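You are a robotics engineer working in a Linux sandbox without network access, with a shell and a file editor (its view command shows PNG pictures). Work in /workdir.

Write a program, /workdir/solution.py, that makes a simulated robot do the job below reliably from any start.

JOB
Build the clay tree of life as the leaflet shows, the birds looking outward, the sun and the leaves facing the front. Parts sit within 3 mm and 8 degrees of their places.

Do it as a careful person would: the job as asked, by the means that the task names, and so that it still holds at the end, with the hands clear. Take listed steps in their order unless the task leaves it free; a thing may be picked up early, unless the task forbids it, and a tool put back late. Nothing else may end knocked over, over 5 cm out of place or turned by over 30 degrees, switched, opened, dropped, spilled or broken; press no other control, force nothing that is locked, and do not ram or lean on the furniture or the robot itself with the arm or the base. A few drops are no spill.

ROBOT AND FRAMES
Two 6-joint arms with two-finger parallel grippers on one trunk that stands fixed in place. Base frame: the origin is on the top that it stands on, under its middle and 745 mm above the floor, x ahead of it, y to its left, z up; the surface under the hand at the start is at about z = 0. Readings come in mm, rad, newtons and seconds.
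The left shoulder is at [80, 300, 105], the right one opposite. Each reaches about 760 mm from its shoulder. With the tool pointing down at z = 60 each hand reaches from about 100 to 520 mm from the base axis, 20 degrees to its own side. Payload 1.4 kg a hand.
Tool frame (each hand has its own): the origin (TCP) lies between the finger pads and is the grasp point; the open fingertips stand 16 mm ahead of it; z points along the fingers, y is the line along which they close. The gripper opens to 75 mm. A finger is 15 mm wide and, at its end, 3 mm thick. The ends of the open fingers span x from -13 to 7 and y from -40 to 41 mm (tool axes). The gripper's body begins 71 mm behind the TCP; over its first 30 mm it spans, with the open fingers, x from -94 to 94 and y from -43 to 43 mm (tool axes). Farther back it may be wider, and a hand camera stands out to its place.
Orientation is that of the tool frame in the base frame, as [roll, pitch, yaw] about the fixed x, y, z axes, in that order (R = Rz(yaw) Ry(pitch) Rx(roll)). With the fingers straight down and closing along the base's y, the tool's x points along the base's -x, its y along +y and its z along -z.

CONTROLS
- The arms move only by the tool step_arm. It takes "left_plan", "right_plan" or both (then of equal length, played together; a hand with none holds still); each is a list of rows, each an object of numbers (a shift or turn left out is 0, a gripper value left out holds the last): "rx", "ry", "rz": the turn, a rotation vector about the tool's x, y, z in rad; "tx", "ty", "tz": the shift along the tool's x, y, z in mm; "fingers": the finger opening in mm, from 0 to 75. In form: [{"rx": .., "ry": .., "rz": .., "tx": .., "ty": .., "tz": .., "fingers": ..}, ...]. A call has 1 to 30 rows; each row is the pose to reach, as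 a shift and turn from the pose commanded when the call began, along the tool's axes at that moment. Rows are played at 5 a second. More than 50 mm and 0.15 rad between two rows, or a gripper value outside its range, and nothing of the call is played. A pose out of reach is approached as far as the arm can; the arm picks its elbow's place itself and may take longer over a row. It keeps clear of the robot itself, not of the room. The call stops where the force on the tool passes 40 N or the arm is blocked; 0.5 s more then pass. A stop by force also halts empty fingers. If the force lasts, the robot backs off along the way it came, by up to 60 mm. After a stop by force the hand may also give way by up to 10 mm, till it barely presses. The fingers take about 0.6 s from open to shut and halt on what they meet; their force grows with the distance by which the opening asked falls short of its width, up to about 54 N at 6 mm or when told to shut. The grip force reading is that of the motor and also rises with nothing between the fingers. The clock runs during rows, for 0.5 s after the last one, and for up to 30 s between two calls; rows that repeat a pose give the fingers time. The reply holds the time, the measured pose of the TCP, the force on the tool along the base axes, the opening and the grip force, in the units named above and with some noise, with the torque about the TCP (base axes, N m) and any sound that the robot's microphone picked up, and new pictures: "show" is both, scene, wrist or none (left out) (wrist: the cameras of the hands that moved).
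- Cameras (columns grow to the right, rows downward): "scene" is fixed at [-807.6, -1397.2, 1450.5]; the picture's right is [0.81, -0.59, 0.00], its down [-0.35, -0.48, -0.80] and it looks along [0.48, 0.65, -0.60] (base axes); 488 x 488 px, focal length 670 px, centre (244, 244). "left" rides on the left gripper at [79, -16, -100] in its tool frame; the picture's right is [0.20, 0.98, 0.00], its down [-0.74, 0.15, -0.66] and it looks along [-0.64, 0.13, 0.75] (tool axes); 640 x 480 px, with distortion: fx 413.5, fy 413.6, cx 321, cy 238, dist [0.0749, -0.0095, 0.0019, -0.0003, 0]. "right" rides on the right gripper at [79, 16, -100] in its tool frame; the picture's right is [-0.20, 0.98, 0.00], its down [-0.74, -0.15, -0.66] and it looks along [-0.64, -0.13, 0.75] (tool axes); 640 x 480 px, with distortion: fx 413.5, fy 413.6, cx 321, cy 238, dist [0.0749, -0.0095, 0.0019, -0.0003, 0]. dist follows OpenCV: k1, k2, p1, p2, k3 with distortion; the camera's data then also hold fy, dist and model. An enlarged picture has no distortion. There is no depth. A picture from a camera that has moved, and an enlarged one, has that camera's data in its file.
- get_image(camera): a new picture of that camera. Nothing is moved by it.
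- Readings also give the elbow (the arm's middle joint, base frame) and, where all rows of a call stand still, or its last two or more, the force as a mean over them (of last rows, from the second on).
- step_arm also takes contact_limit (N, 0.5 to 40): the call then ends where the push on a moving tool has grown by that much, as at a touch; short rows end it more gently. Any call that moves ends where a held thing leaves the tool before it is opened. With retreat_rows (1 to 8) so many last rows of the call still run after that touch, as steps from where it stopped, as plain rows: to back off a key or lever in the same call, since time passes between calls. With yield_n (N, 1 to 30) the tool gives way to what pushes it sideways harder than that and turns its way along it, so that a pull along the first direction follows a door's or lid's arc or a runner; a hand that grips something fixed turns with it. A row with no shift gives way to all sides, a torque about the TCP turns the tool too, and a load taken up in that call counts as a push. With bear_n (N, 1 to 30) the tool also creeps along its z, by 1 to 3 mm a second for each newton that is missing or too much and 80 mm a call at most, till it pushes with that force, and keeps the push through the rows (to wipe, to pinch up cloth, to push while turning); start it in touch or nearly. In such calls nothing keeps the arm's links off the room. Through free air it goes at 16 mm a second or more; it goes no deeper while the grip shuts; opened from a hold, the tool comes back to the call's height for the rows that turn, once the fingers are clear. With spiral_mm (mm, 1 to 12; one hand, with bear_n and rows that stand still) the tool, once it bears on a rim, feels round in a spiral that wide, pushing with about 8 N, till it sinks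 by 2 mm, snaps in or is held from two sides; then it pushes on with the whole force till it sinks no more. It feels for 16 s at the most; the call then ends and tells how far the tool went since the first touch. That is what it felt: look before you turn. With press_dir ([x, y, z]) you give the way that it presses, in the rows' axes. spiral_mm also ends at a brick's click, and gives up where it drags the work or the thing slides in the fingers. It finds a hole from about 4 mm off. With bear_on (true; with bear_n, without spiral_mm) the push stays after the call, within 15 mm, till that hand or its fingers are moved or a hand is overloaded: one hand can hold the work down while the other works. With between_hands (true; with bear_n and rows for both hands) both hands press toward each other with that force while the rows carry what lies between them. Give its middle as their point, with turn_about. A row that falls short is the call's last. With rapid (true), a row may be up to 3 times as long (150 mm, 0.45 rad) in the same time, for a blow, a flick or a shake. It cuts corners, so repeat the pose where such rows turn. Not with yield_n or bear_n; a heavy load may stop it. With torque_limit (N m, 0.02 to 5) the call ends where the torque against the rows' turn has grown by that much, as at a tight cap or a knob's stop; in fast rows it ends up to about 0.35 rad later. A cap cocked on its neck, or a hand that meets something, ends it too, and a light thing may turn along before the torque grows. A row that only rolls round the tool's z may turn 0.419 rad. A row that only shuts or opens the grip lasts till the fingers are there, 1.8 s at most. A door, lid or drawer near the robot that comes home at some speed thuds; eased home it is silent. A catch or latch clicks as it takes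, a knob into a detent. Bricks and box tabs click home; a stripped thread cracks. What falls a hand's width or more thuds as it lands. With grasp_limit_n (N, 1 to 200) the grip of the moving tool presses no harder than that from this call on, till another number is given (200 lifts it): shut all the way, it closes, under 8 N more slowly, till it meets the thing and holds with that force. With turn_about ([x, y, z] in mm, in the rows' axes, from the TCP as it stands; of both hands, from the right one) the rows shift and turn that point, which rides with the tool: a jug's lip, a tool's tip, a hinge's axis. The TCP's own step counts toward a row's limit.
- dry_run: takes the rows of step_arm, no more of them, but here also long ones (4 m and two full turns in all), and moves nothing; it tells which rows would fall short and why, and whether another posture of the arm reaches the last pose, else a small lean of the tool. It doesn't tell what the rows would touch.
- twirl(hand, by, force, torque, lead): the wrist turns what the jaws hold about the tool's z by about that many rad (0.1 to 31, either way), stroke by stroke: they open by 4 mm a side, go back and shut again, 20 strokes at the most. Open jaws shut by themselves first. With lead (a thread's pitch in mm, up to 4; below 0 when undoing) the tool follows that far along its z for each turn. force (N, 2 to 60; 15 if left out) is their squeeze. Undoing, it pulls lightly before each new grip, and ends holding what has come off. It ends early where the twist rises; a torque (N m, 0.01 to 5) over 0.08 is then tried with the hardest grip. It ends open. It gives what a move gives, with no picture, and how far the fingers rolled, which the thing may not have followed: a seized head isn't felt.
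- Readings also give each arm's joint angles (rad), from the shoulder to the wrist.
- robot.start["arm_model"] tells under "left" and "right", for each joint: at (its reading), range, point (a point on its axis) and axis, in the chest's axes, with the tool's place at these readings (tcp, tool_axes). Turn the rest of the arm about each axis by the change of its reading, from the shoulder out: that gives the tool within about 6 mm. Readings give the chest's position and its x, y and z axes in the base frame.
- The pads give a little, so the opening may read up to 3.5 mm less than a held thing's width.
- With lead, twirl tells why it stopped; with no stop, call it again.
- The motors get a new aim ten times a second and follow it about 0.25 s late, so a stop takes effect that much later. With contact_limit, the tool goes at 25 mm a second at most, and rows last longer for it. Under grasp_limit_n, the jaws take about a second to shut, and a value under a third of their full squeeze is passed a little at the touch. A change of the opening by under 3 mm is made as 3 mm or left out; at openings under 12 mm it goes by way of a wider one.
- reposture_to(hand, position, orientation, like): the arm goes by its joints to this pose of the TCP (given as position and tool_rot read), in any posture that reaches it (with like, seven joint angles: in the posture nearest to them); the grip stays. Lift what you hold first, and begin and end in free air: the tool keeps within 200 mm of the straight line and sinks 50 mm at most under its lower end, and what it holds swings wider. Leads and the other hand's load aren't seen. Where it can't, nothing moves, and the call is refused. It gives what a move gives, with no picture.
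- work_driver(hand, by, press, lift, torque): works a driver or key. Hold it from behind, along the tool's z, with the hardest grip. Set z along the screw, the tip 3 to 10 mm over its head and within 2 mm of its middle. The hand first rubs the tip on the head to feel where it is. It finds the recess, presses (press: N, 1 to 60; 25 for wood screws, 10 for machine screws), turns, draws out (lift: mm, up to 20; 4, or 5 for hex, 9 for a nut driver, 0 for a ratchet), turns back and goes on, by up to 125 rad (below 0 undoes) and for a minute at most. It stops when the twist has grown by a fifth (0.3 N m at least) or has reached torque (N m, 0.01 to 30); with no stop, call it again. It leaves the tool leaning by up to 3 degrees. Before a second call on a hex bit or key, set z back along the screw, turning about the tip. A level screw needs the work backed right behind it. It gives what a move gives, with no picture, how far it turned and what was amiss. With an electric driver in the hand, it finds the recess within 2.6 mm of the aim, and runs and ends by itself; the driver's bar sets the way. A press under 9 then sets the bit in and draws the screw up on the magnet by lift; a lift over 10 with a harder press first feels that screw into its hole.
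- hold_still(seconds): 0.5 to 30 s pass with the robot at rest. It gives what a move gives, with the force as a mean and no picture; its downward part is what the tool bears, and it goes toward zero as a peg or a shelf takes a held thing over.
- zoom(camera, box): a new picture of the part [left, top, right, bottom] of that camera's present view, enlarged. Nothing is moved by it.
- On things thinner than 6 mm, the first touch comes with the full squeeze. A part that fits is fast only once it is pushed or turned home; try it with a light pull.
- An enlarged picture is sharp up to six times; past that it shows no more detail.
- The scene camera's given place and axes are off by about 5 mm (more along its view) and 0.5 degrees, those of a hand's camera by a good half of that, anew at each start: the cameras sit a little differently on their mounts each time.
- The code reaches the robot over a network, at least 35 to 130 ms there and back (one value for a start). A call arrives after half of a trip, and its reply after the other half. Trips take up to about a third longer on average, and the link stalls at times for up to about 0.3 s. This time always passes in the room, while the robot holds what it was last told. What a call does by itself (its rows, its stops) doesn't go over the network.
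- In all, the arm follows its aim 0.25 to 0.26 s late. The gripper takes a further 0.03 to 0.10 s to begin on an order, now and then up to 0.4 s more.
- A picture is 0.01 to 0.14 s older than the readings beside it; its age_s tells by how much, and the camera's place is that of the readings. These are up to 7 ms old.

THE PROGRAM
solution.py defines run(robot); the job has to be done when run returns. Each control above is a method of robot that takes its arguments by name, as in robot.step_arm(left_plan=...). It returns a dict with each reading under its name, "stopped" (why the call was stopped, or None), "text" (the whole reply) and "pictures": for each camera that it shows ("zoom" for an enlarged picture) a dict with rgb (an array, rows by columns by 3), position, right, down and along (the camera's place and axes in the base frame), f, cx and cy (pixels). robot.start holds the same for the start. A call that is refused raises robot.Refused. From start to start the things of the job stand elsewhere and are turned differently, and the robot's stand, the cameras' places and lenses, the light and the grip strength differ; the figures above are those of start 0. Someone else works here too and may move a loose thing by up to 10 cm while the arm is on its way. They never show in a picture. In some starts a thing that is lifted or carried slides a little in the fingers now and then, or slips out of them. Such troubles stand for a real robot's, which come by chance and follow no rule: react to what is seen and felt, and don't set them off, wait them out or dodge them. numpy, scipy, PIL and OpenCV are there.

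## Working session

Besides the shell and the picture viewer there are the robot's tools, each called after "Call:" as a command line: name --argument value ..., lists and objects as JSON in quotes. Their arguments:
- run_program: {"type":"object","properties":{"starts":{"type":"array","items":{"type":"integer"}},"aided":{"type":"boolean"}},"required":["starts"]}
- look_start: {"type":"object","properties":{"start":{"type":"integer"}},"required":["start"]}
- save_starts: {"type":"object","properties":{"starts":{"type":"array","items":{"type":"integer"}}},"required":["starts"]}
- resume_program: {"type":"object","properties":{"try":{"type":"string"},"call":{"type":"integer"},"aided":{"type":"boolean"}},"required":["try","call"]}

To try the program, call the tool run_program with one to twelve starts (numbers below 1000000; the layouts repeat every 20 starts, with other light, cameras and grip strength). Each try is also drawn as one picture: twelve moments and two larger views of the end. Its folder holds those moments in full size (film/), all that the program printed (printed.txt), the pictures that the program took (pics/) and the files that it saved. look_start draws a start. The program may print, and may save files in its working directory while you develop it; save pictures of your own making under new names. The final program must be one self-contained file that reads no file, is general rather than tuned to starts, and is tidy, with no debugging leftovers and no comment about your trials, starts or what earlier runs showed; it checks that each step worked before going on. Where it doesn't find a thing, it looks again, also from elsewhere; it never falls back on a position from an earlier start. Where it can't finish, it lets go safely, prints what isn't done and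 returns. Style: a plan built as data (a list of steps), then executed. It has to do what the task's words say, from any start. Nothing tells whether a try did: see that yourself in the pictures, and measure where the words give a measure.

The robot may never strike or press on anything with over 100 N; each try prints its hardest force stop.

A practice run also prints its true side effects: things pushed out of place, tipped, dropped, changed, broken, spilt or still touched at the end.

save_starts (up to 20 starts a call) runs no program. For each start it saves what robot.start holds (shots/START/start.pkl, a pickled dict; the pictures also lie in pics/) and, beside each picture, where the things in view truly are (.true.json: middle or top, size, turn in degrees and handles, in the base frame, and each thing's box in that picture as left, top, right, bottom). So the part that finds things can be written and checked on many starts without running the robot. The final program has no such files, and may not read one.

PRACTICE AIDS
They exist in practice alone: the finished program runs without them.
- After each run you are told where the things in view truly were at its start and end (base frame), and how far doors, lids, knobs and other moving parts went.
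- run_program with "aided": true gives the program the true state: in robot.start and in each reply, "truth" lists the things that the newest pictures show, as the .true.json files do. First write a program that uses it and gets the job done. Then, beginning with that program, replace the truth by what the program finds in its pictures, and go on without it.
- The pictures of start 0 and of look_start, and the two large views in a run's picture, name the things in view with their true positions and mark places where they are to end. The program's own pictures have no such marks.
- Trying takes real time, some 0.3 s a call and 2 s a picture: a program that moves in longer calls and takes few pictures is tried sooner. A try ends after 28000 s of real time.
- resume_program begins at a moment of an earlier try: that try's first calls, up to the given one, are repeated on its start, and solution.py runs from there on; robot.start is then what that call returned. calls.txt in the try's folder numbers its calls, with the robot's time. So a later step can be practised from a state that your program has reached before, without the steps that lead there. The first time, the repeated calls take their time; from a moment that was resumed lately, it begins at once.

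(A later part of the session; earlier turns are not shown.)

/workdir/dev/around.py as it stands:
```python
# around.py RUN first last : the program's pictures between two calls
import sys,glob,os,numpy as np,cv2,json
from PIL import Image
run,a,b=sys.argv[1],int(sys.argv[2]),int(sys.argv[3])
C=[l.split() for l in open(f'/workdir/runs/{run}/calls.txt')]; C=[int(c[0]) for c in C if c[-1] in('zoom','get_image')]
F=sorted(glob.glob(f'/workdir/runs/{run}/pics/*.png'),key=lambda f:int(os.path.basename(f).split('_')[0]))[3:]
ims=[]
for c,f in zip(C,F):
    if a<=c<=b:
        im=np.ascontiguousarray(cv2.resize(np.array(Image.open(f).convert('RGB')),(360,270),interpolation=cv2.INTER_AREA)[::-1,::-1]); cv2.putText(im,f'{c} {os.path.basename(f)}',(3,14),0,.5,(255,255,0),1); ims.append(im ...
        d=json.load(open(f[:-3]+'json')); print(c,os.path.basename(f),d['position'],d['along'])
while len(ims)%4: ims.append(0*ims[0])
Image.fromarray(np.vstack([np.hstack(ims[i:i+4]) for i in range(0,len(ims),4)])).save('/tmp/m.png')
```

View /workdir/runs/028_start222/film.png

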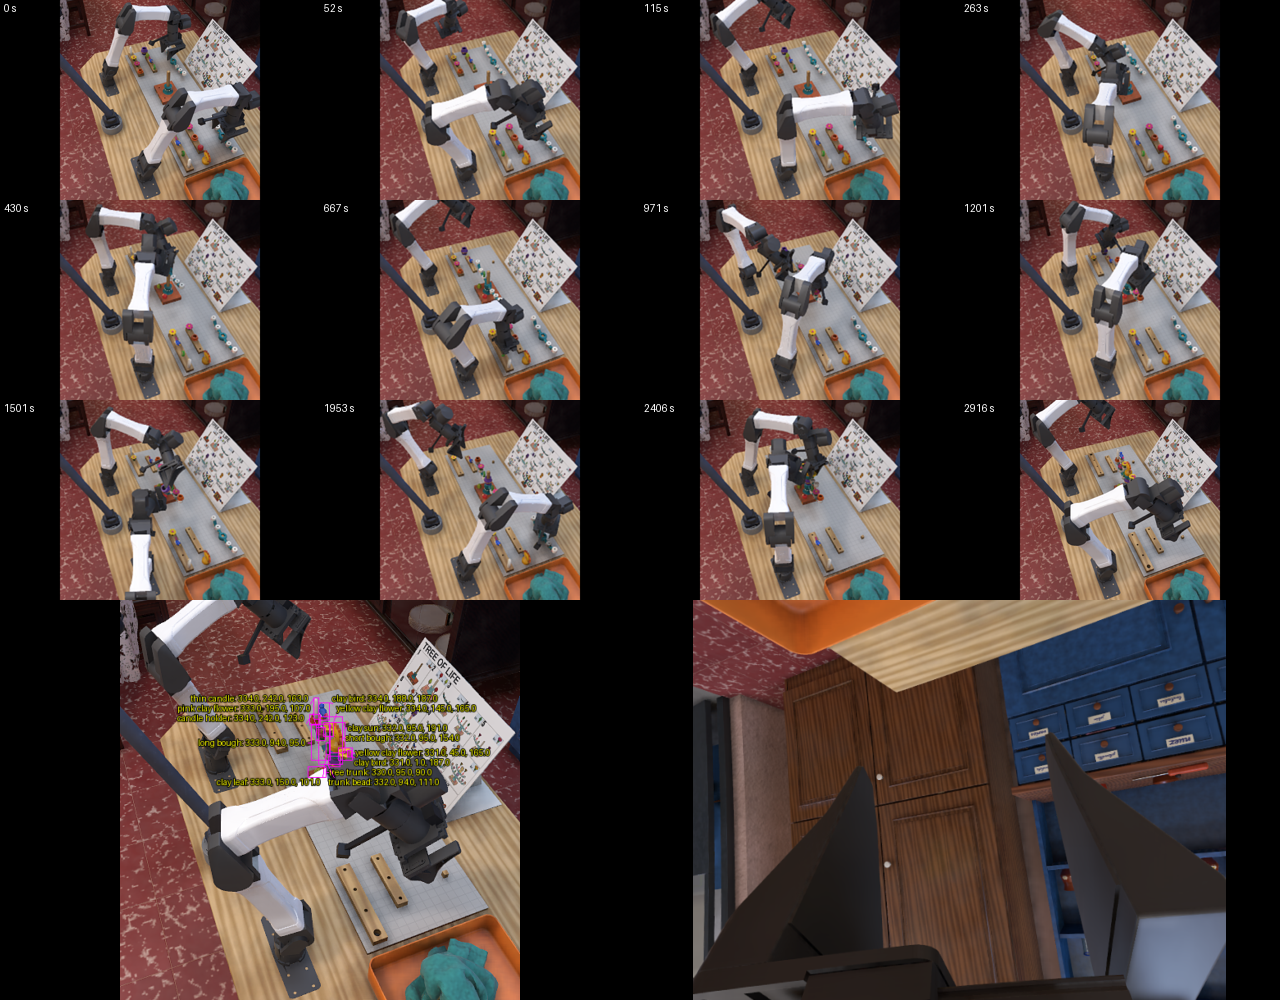

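View /tmp/fin2.png

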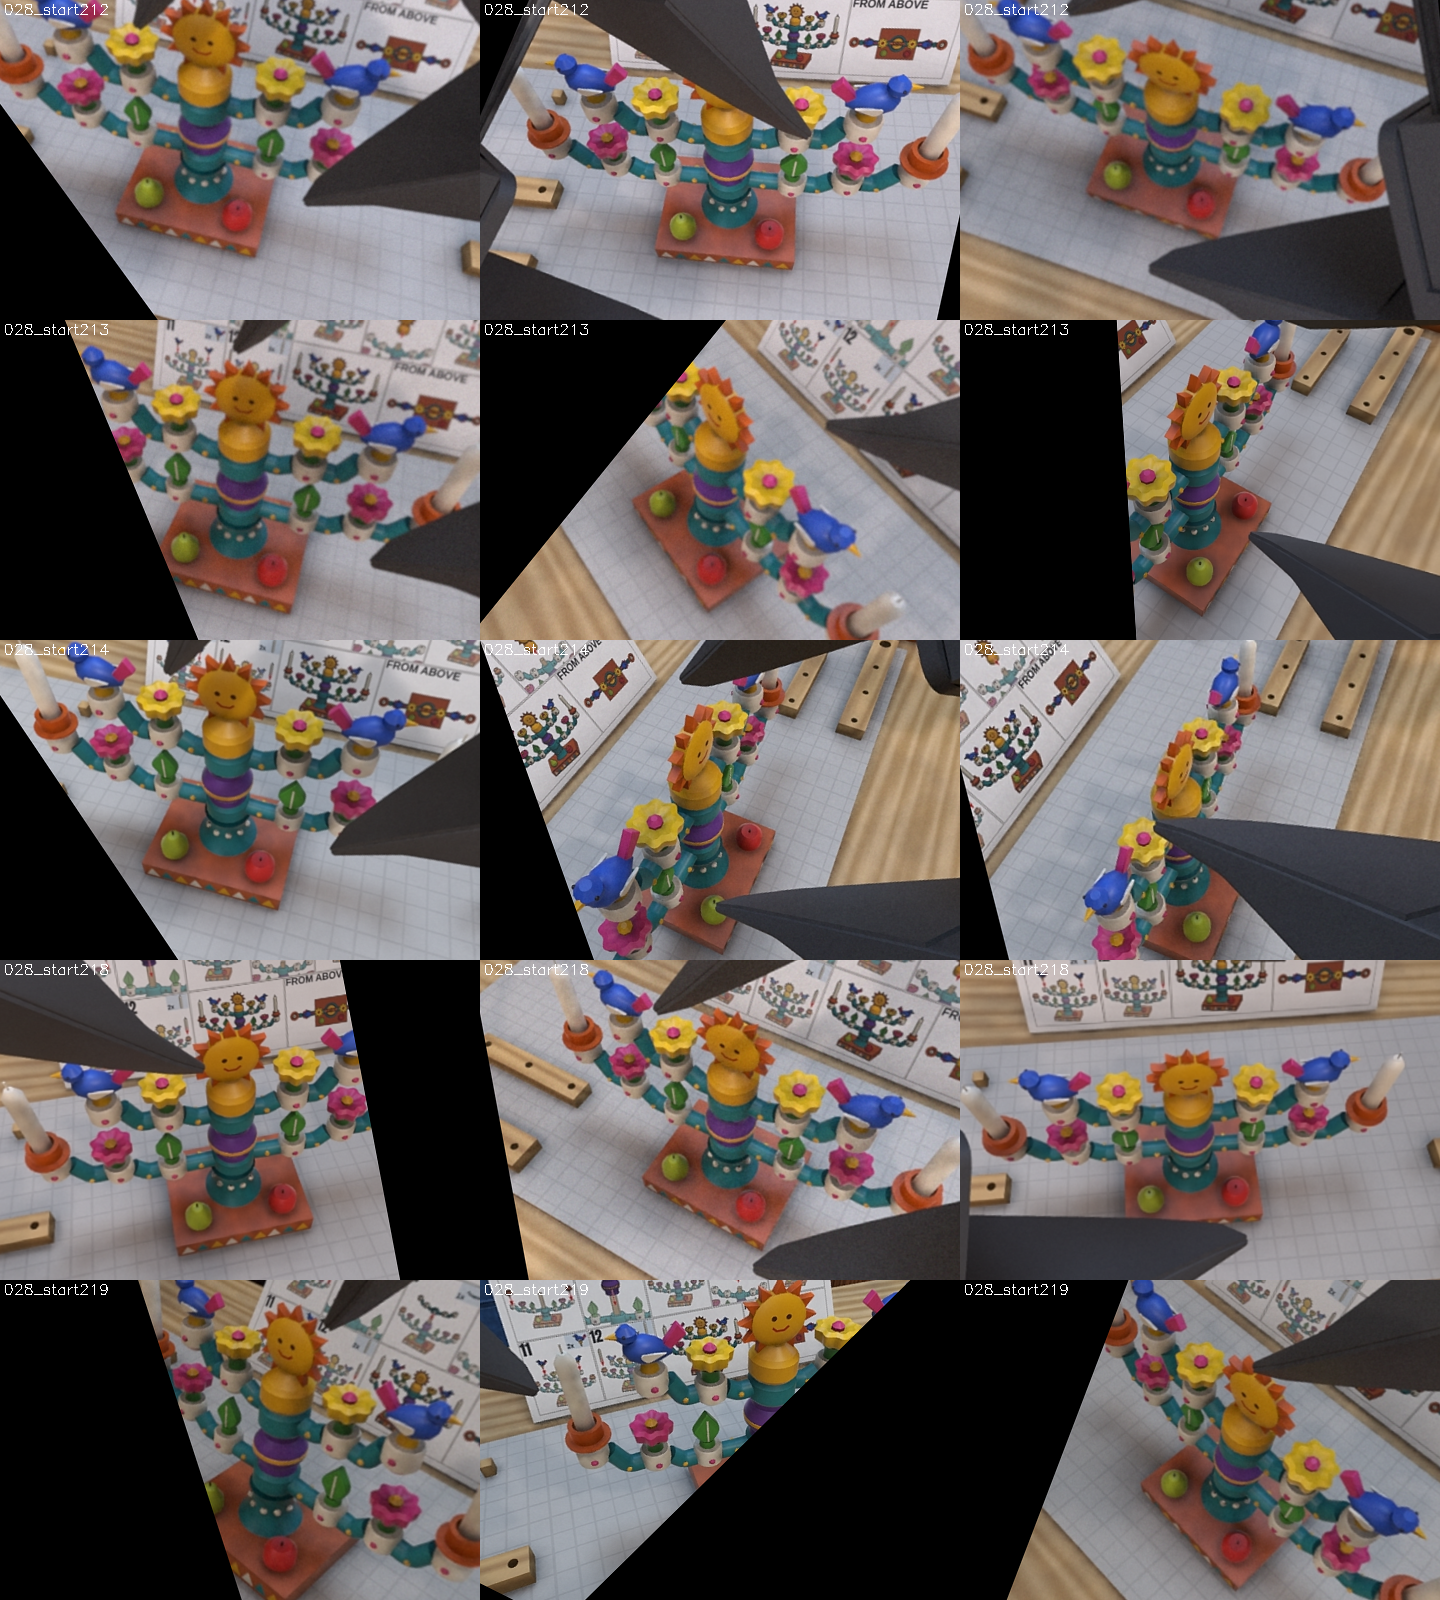

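```bash
cd /workdir; dev/py around.py 028_start222 490 580 | cut -c1-150
```

```text
490 542_right.png [216.5, -70.7, 211.4] [0.8924, 0.1021, -0.4395]
492 544_left.png [322.7, 202.5, 232.9] [0.1149, -0.9933, -0.0029]
493 545_right.png [217.5, -74.0, 211.4] [0.8892, 0.1244, -0.4403]
495 547_left.png [322.7, 202.5, 232.9] [0.1149, -0.9933, -0.0028]
496 548_right.png [218.0, -76.6, 210.8] [0.8854, 0.1492, -0.4403]
498 550_left.png [322.7, 202.4, 232.9] [0.1148, -0.9933, -0.0026]
499 551_right.png [219.3, -78.6, 211.4] [0.8814, 0.1661, -0.4422]
501 553_left.png [322.7, 202.4, 232.9] [0.1148, -0.9934, -0.0024]
502 554_right.png [220.8, -80.7, 213.3] [0.8788, 0.1829, -0.4408]
505 557_zoom.png [201.4, -88.5, 256.6] [0.8765, 0.1844, -0.4448]
506 558_zoom.png [322.7, 202.4, 232.9] [0.1148, -0.9933, -0.0021]
510 563_zoom.png [384.4, 315.3, 100.3] [-0.3767, 0.8985, -0.2252]
516 569_zoom.png [376.8, 343.1, 94.0] [-0.3772, 0.8998, -0.2193]
518 571_right.png [338.0, -171.7, 261.7] [-0.048, 0.9975, 0.0516]
526 579_left.png [174.9, 133.0, 411.9] [0.195, 0.134, -0.9716]
528 581_left.png [394.4, 328.7, 411.9] [0.0593, 0.3415, -0.938]
530 583_left.png [165.7, 107.1, 414.5] [0.3112, 0.0617, -0.9483]
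532 585_left.png [312.0, 329.4, 351.7] [-0.243, 0.549, -0.7997]
534 588_left.png [347.3, 210.1, 424.9] [0.2463, 0.2636, -0.9327]
536 590_left.png [180.5, -5.0, 362.3] [0.5884, -0.0697, -0.8056]
538 592_left.png [388.7, 321.5, 380.2] [-0.0214, 0.49, -0.8714]
540 594_left.png [165.8, -39.1, 448.1] [0.4197, -0.0008, -0.9077]
542 596_left.png [208.3, 128.5, 394.1] [0.436, 0.1798, -0.8818]
544 598_left.png [165.9, -142.5, 407.7] [0.2981, -0.1403, -0.9442]
546 600_left.png [233.8, 218.9, 358.0] [0.227, 0.8597, -0.4576]
548 602_left.png [222.3, 6.0, 340.8] [0.6031, 0.2595, -0.7543]
550 604_left.png [146.2, 128.6, 352.9] [0.676, 0.5079, -0.5338]
552 606_left.png [118.2, -115.7, 349.1] [0.6393, -0.1279, -0.7583]
555 609_right.png [169.6, -136.5, 380.4] [0.4617, -0.2148, -0.8606]
557 611_right.png [416.9, -326.7, 375.7] [-0.1129, -0.394, -0.9121]
559 613_right.png [273.9, -6.1, 424.2] [0.3356, -0.3098, -0.8897]
561 616_right.png [292.8, -215.2, 415.6] [0.0854, -0.3782, -0.9218]
563 618_right.png [117.6, 49.1, 362.2] [0.3329, -0.2961, -0.8953]
565 620_right.png [196.9, -219.0, 346.5] [0.3401, -0.5966, -0.7269]
567 622_right.png [332.5, 32.5, 371.2] [0.2633, -0.1771, -0.9484]
570 625_right.png [130.0, -471.5, 423.4] [0.6096, 0.1307, -0.7819]
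572 627_right.png [229.7, -336.7, 346.3] [0.3513, 0.6679, -0.6561]
574 629_right.png [151.9, -458.3, 369.3] [0.5924, 0.2826, -0.7545]
576 631_right.png [238.3, -208.2, 335.4] [-0.3119, 0.7926, -0.524]
578 633_right.png [311.8, -93.6, 472.9] [0.0519, 0.6355, -0.7703]
580 635_right.png [344.4, -65.5, 364.6] [-0.2174, 0.8098, -0.5451]
```

View /tmp/m.png

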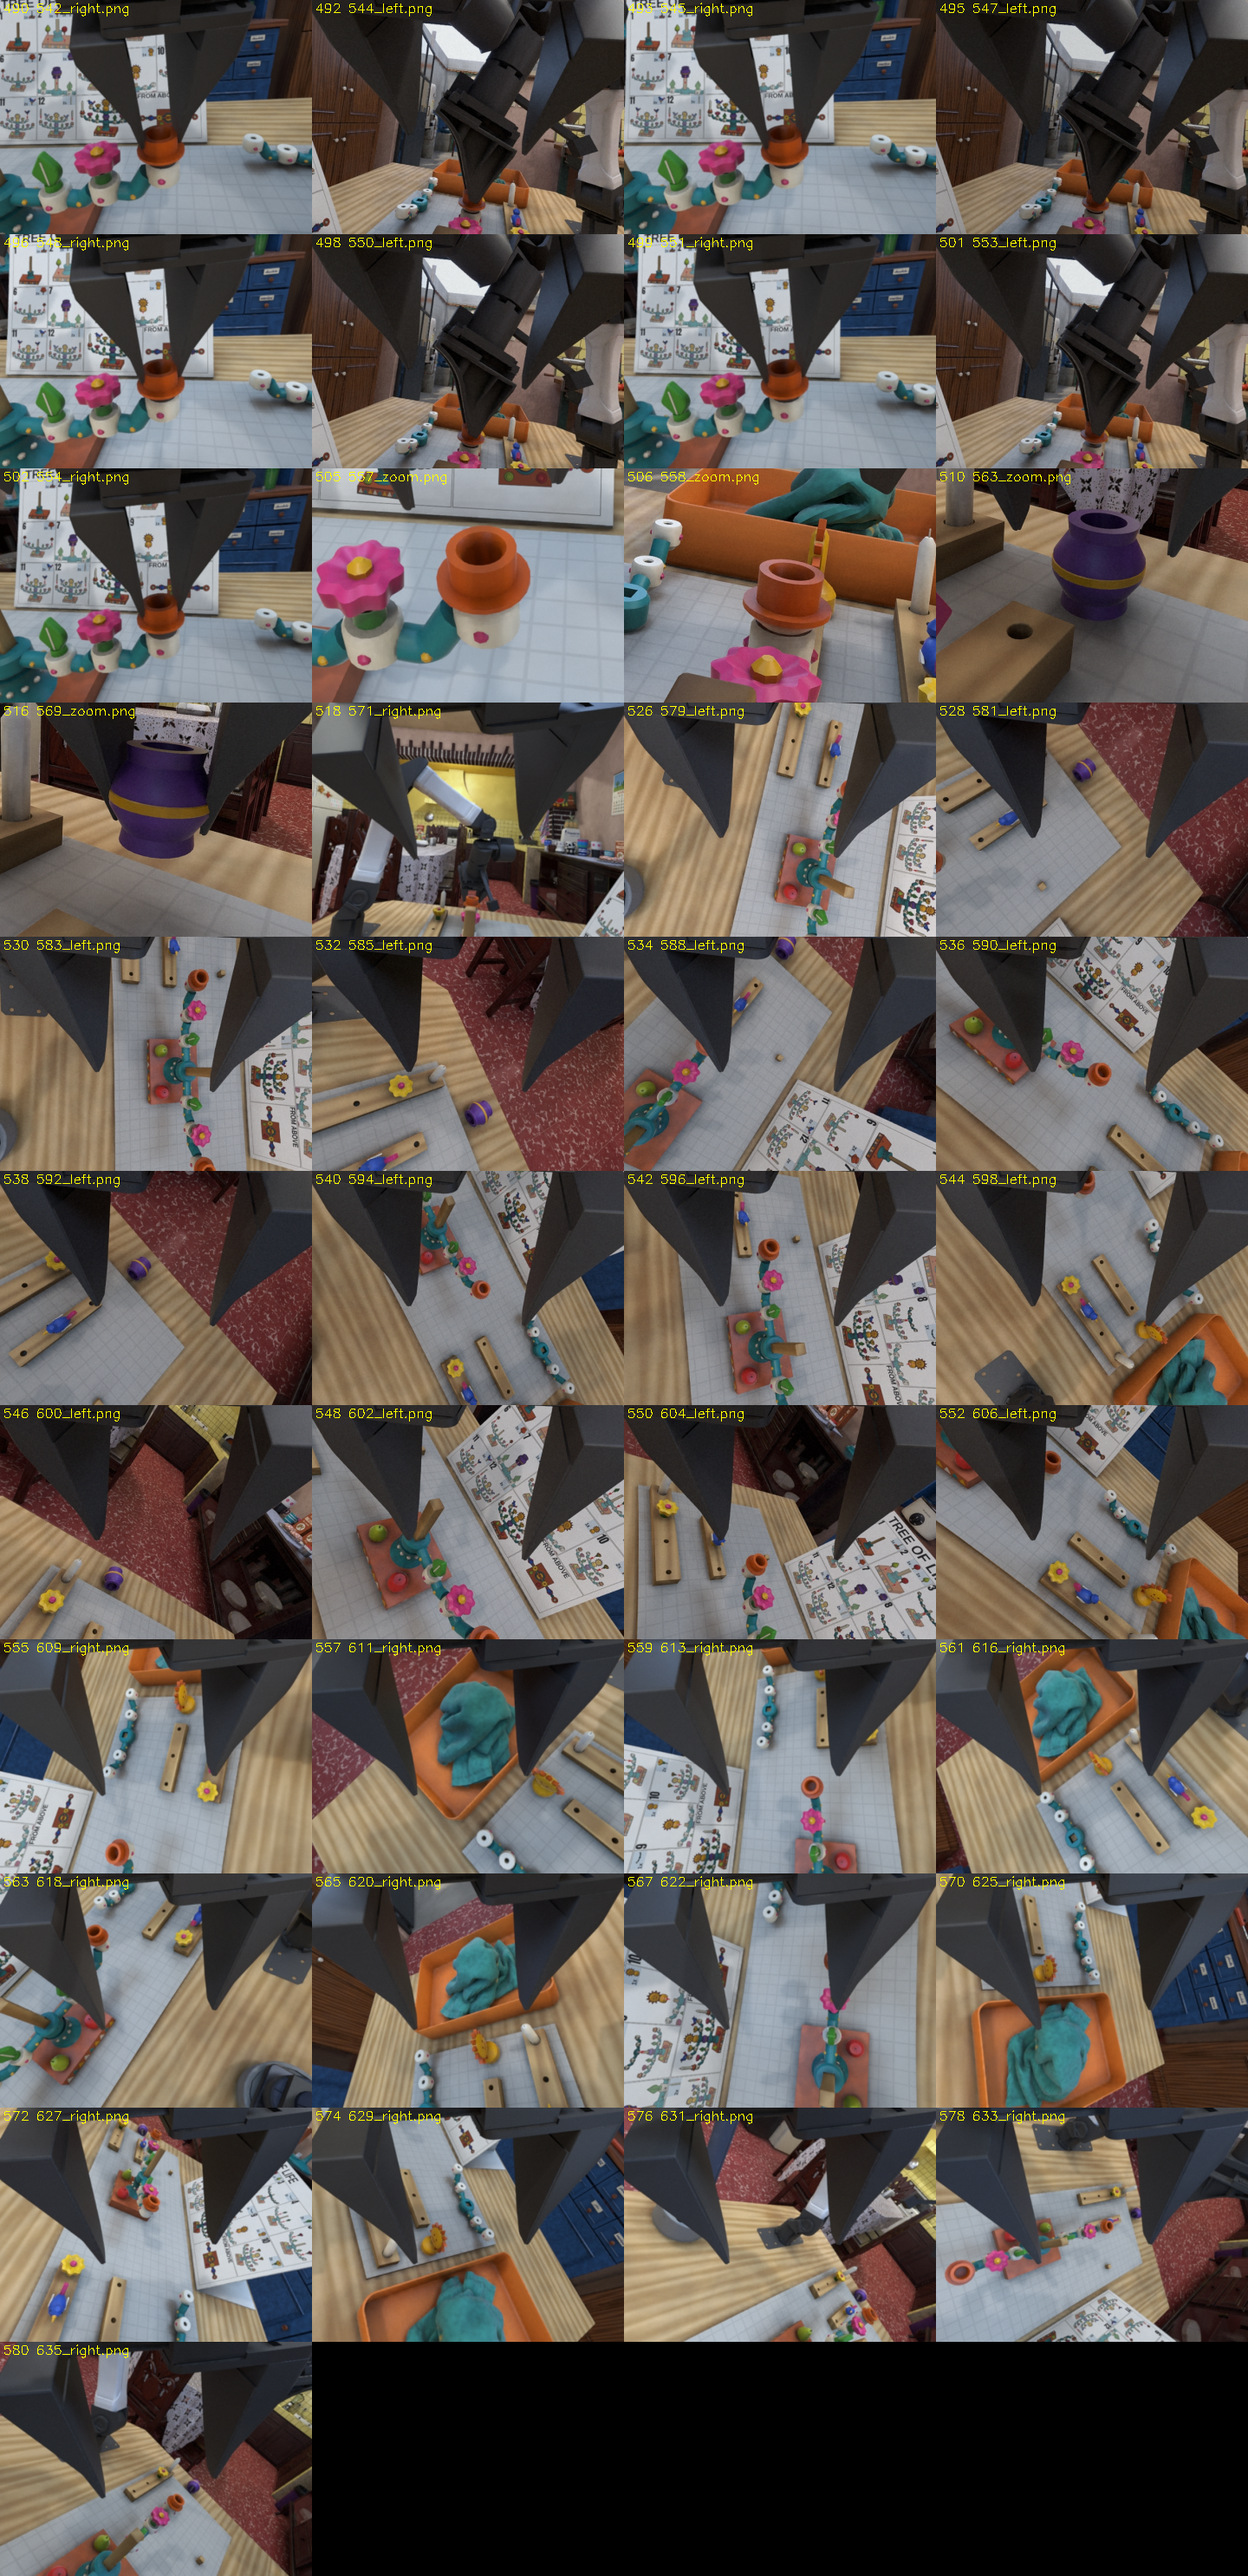

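```bash
cd /workdir; for r in runs/028_*; do cmp -s $r/solution.py solution.py && s=same || s=DIFFERENT; echo "$r [$s]: $(tr '\n' '|' < $r/printed.txt | cut -c1-330)"; done; echo; grep -nE "truth|pickle|open\(|imwrite|\.save\(|np\.load|environ|DEBUG|TODO|time\.sleep" solution.py; grep -nE "^(import|from) " solution.py; python3 -m py_compile solution.py && echo compiles
```

```text
runs/028_start212 [same]: The tree is built.|
runs/028_start213 [same]: Setback: the right camera did not make out the mat's grid.|The tree is built.|
runs/028_start214 [same]: The tree is built.|
runs/028_start215 [same]: The tree is built.|
runs/028_start216 [same]: The tree is built.|
runs/028_start217 [same]: The tree is built.|
runs/028_start218 [same]: The tree is built.|
runs/028_start219 [same]: Setback: the trunk is not where it was.|The tree is built.|
runs/028_start220 [same]: Setback: the trunk has been moved.|The tree is built.|
runs/028_start221 [same]: The tree is built.|
runs/028_start222 [same]: Setback: the left arm stopped: stopped in row 5 (left hand): the held thing left the tool; the commanded pose is now the measured one.|Setback: something keeps the bead from its seat.|Setback: something keeps the bead from its seat.|The tree is built.|
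runs/028_start223 [same]: The tree is built.|

8:from collections import Counter, namedtuple
9:from contextlib import suppress
10:from copy import copy
11:from functools import cache, cached_property, lru_cache
12:from itertools import chain, islice, product, repeat, tee
13:from operator import attrgetter
15:import cv2
16:import numpy as np
17:from scipy.ndimage import median_filter
18:from scipy.optimize import least_squares
19:from scipy.spatial import cKDTree
20:from scipy.spatial.distance import cdist
21:from scipy.spatial.transform import Rotation
compiles
```

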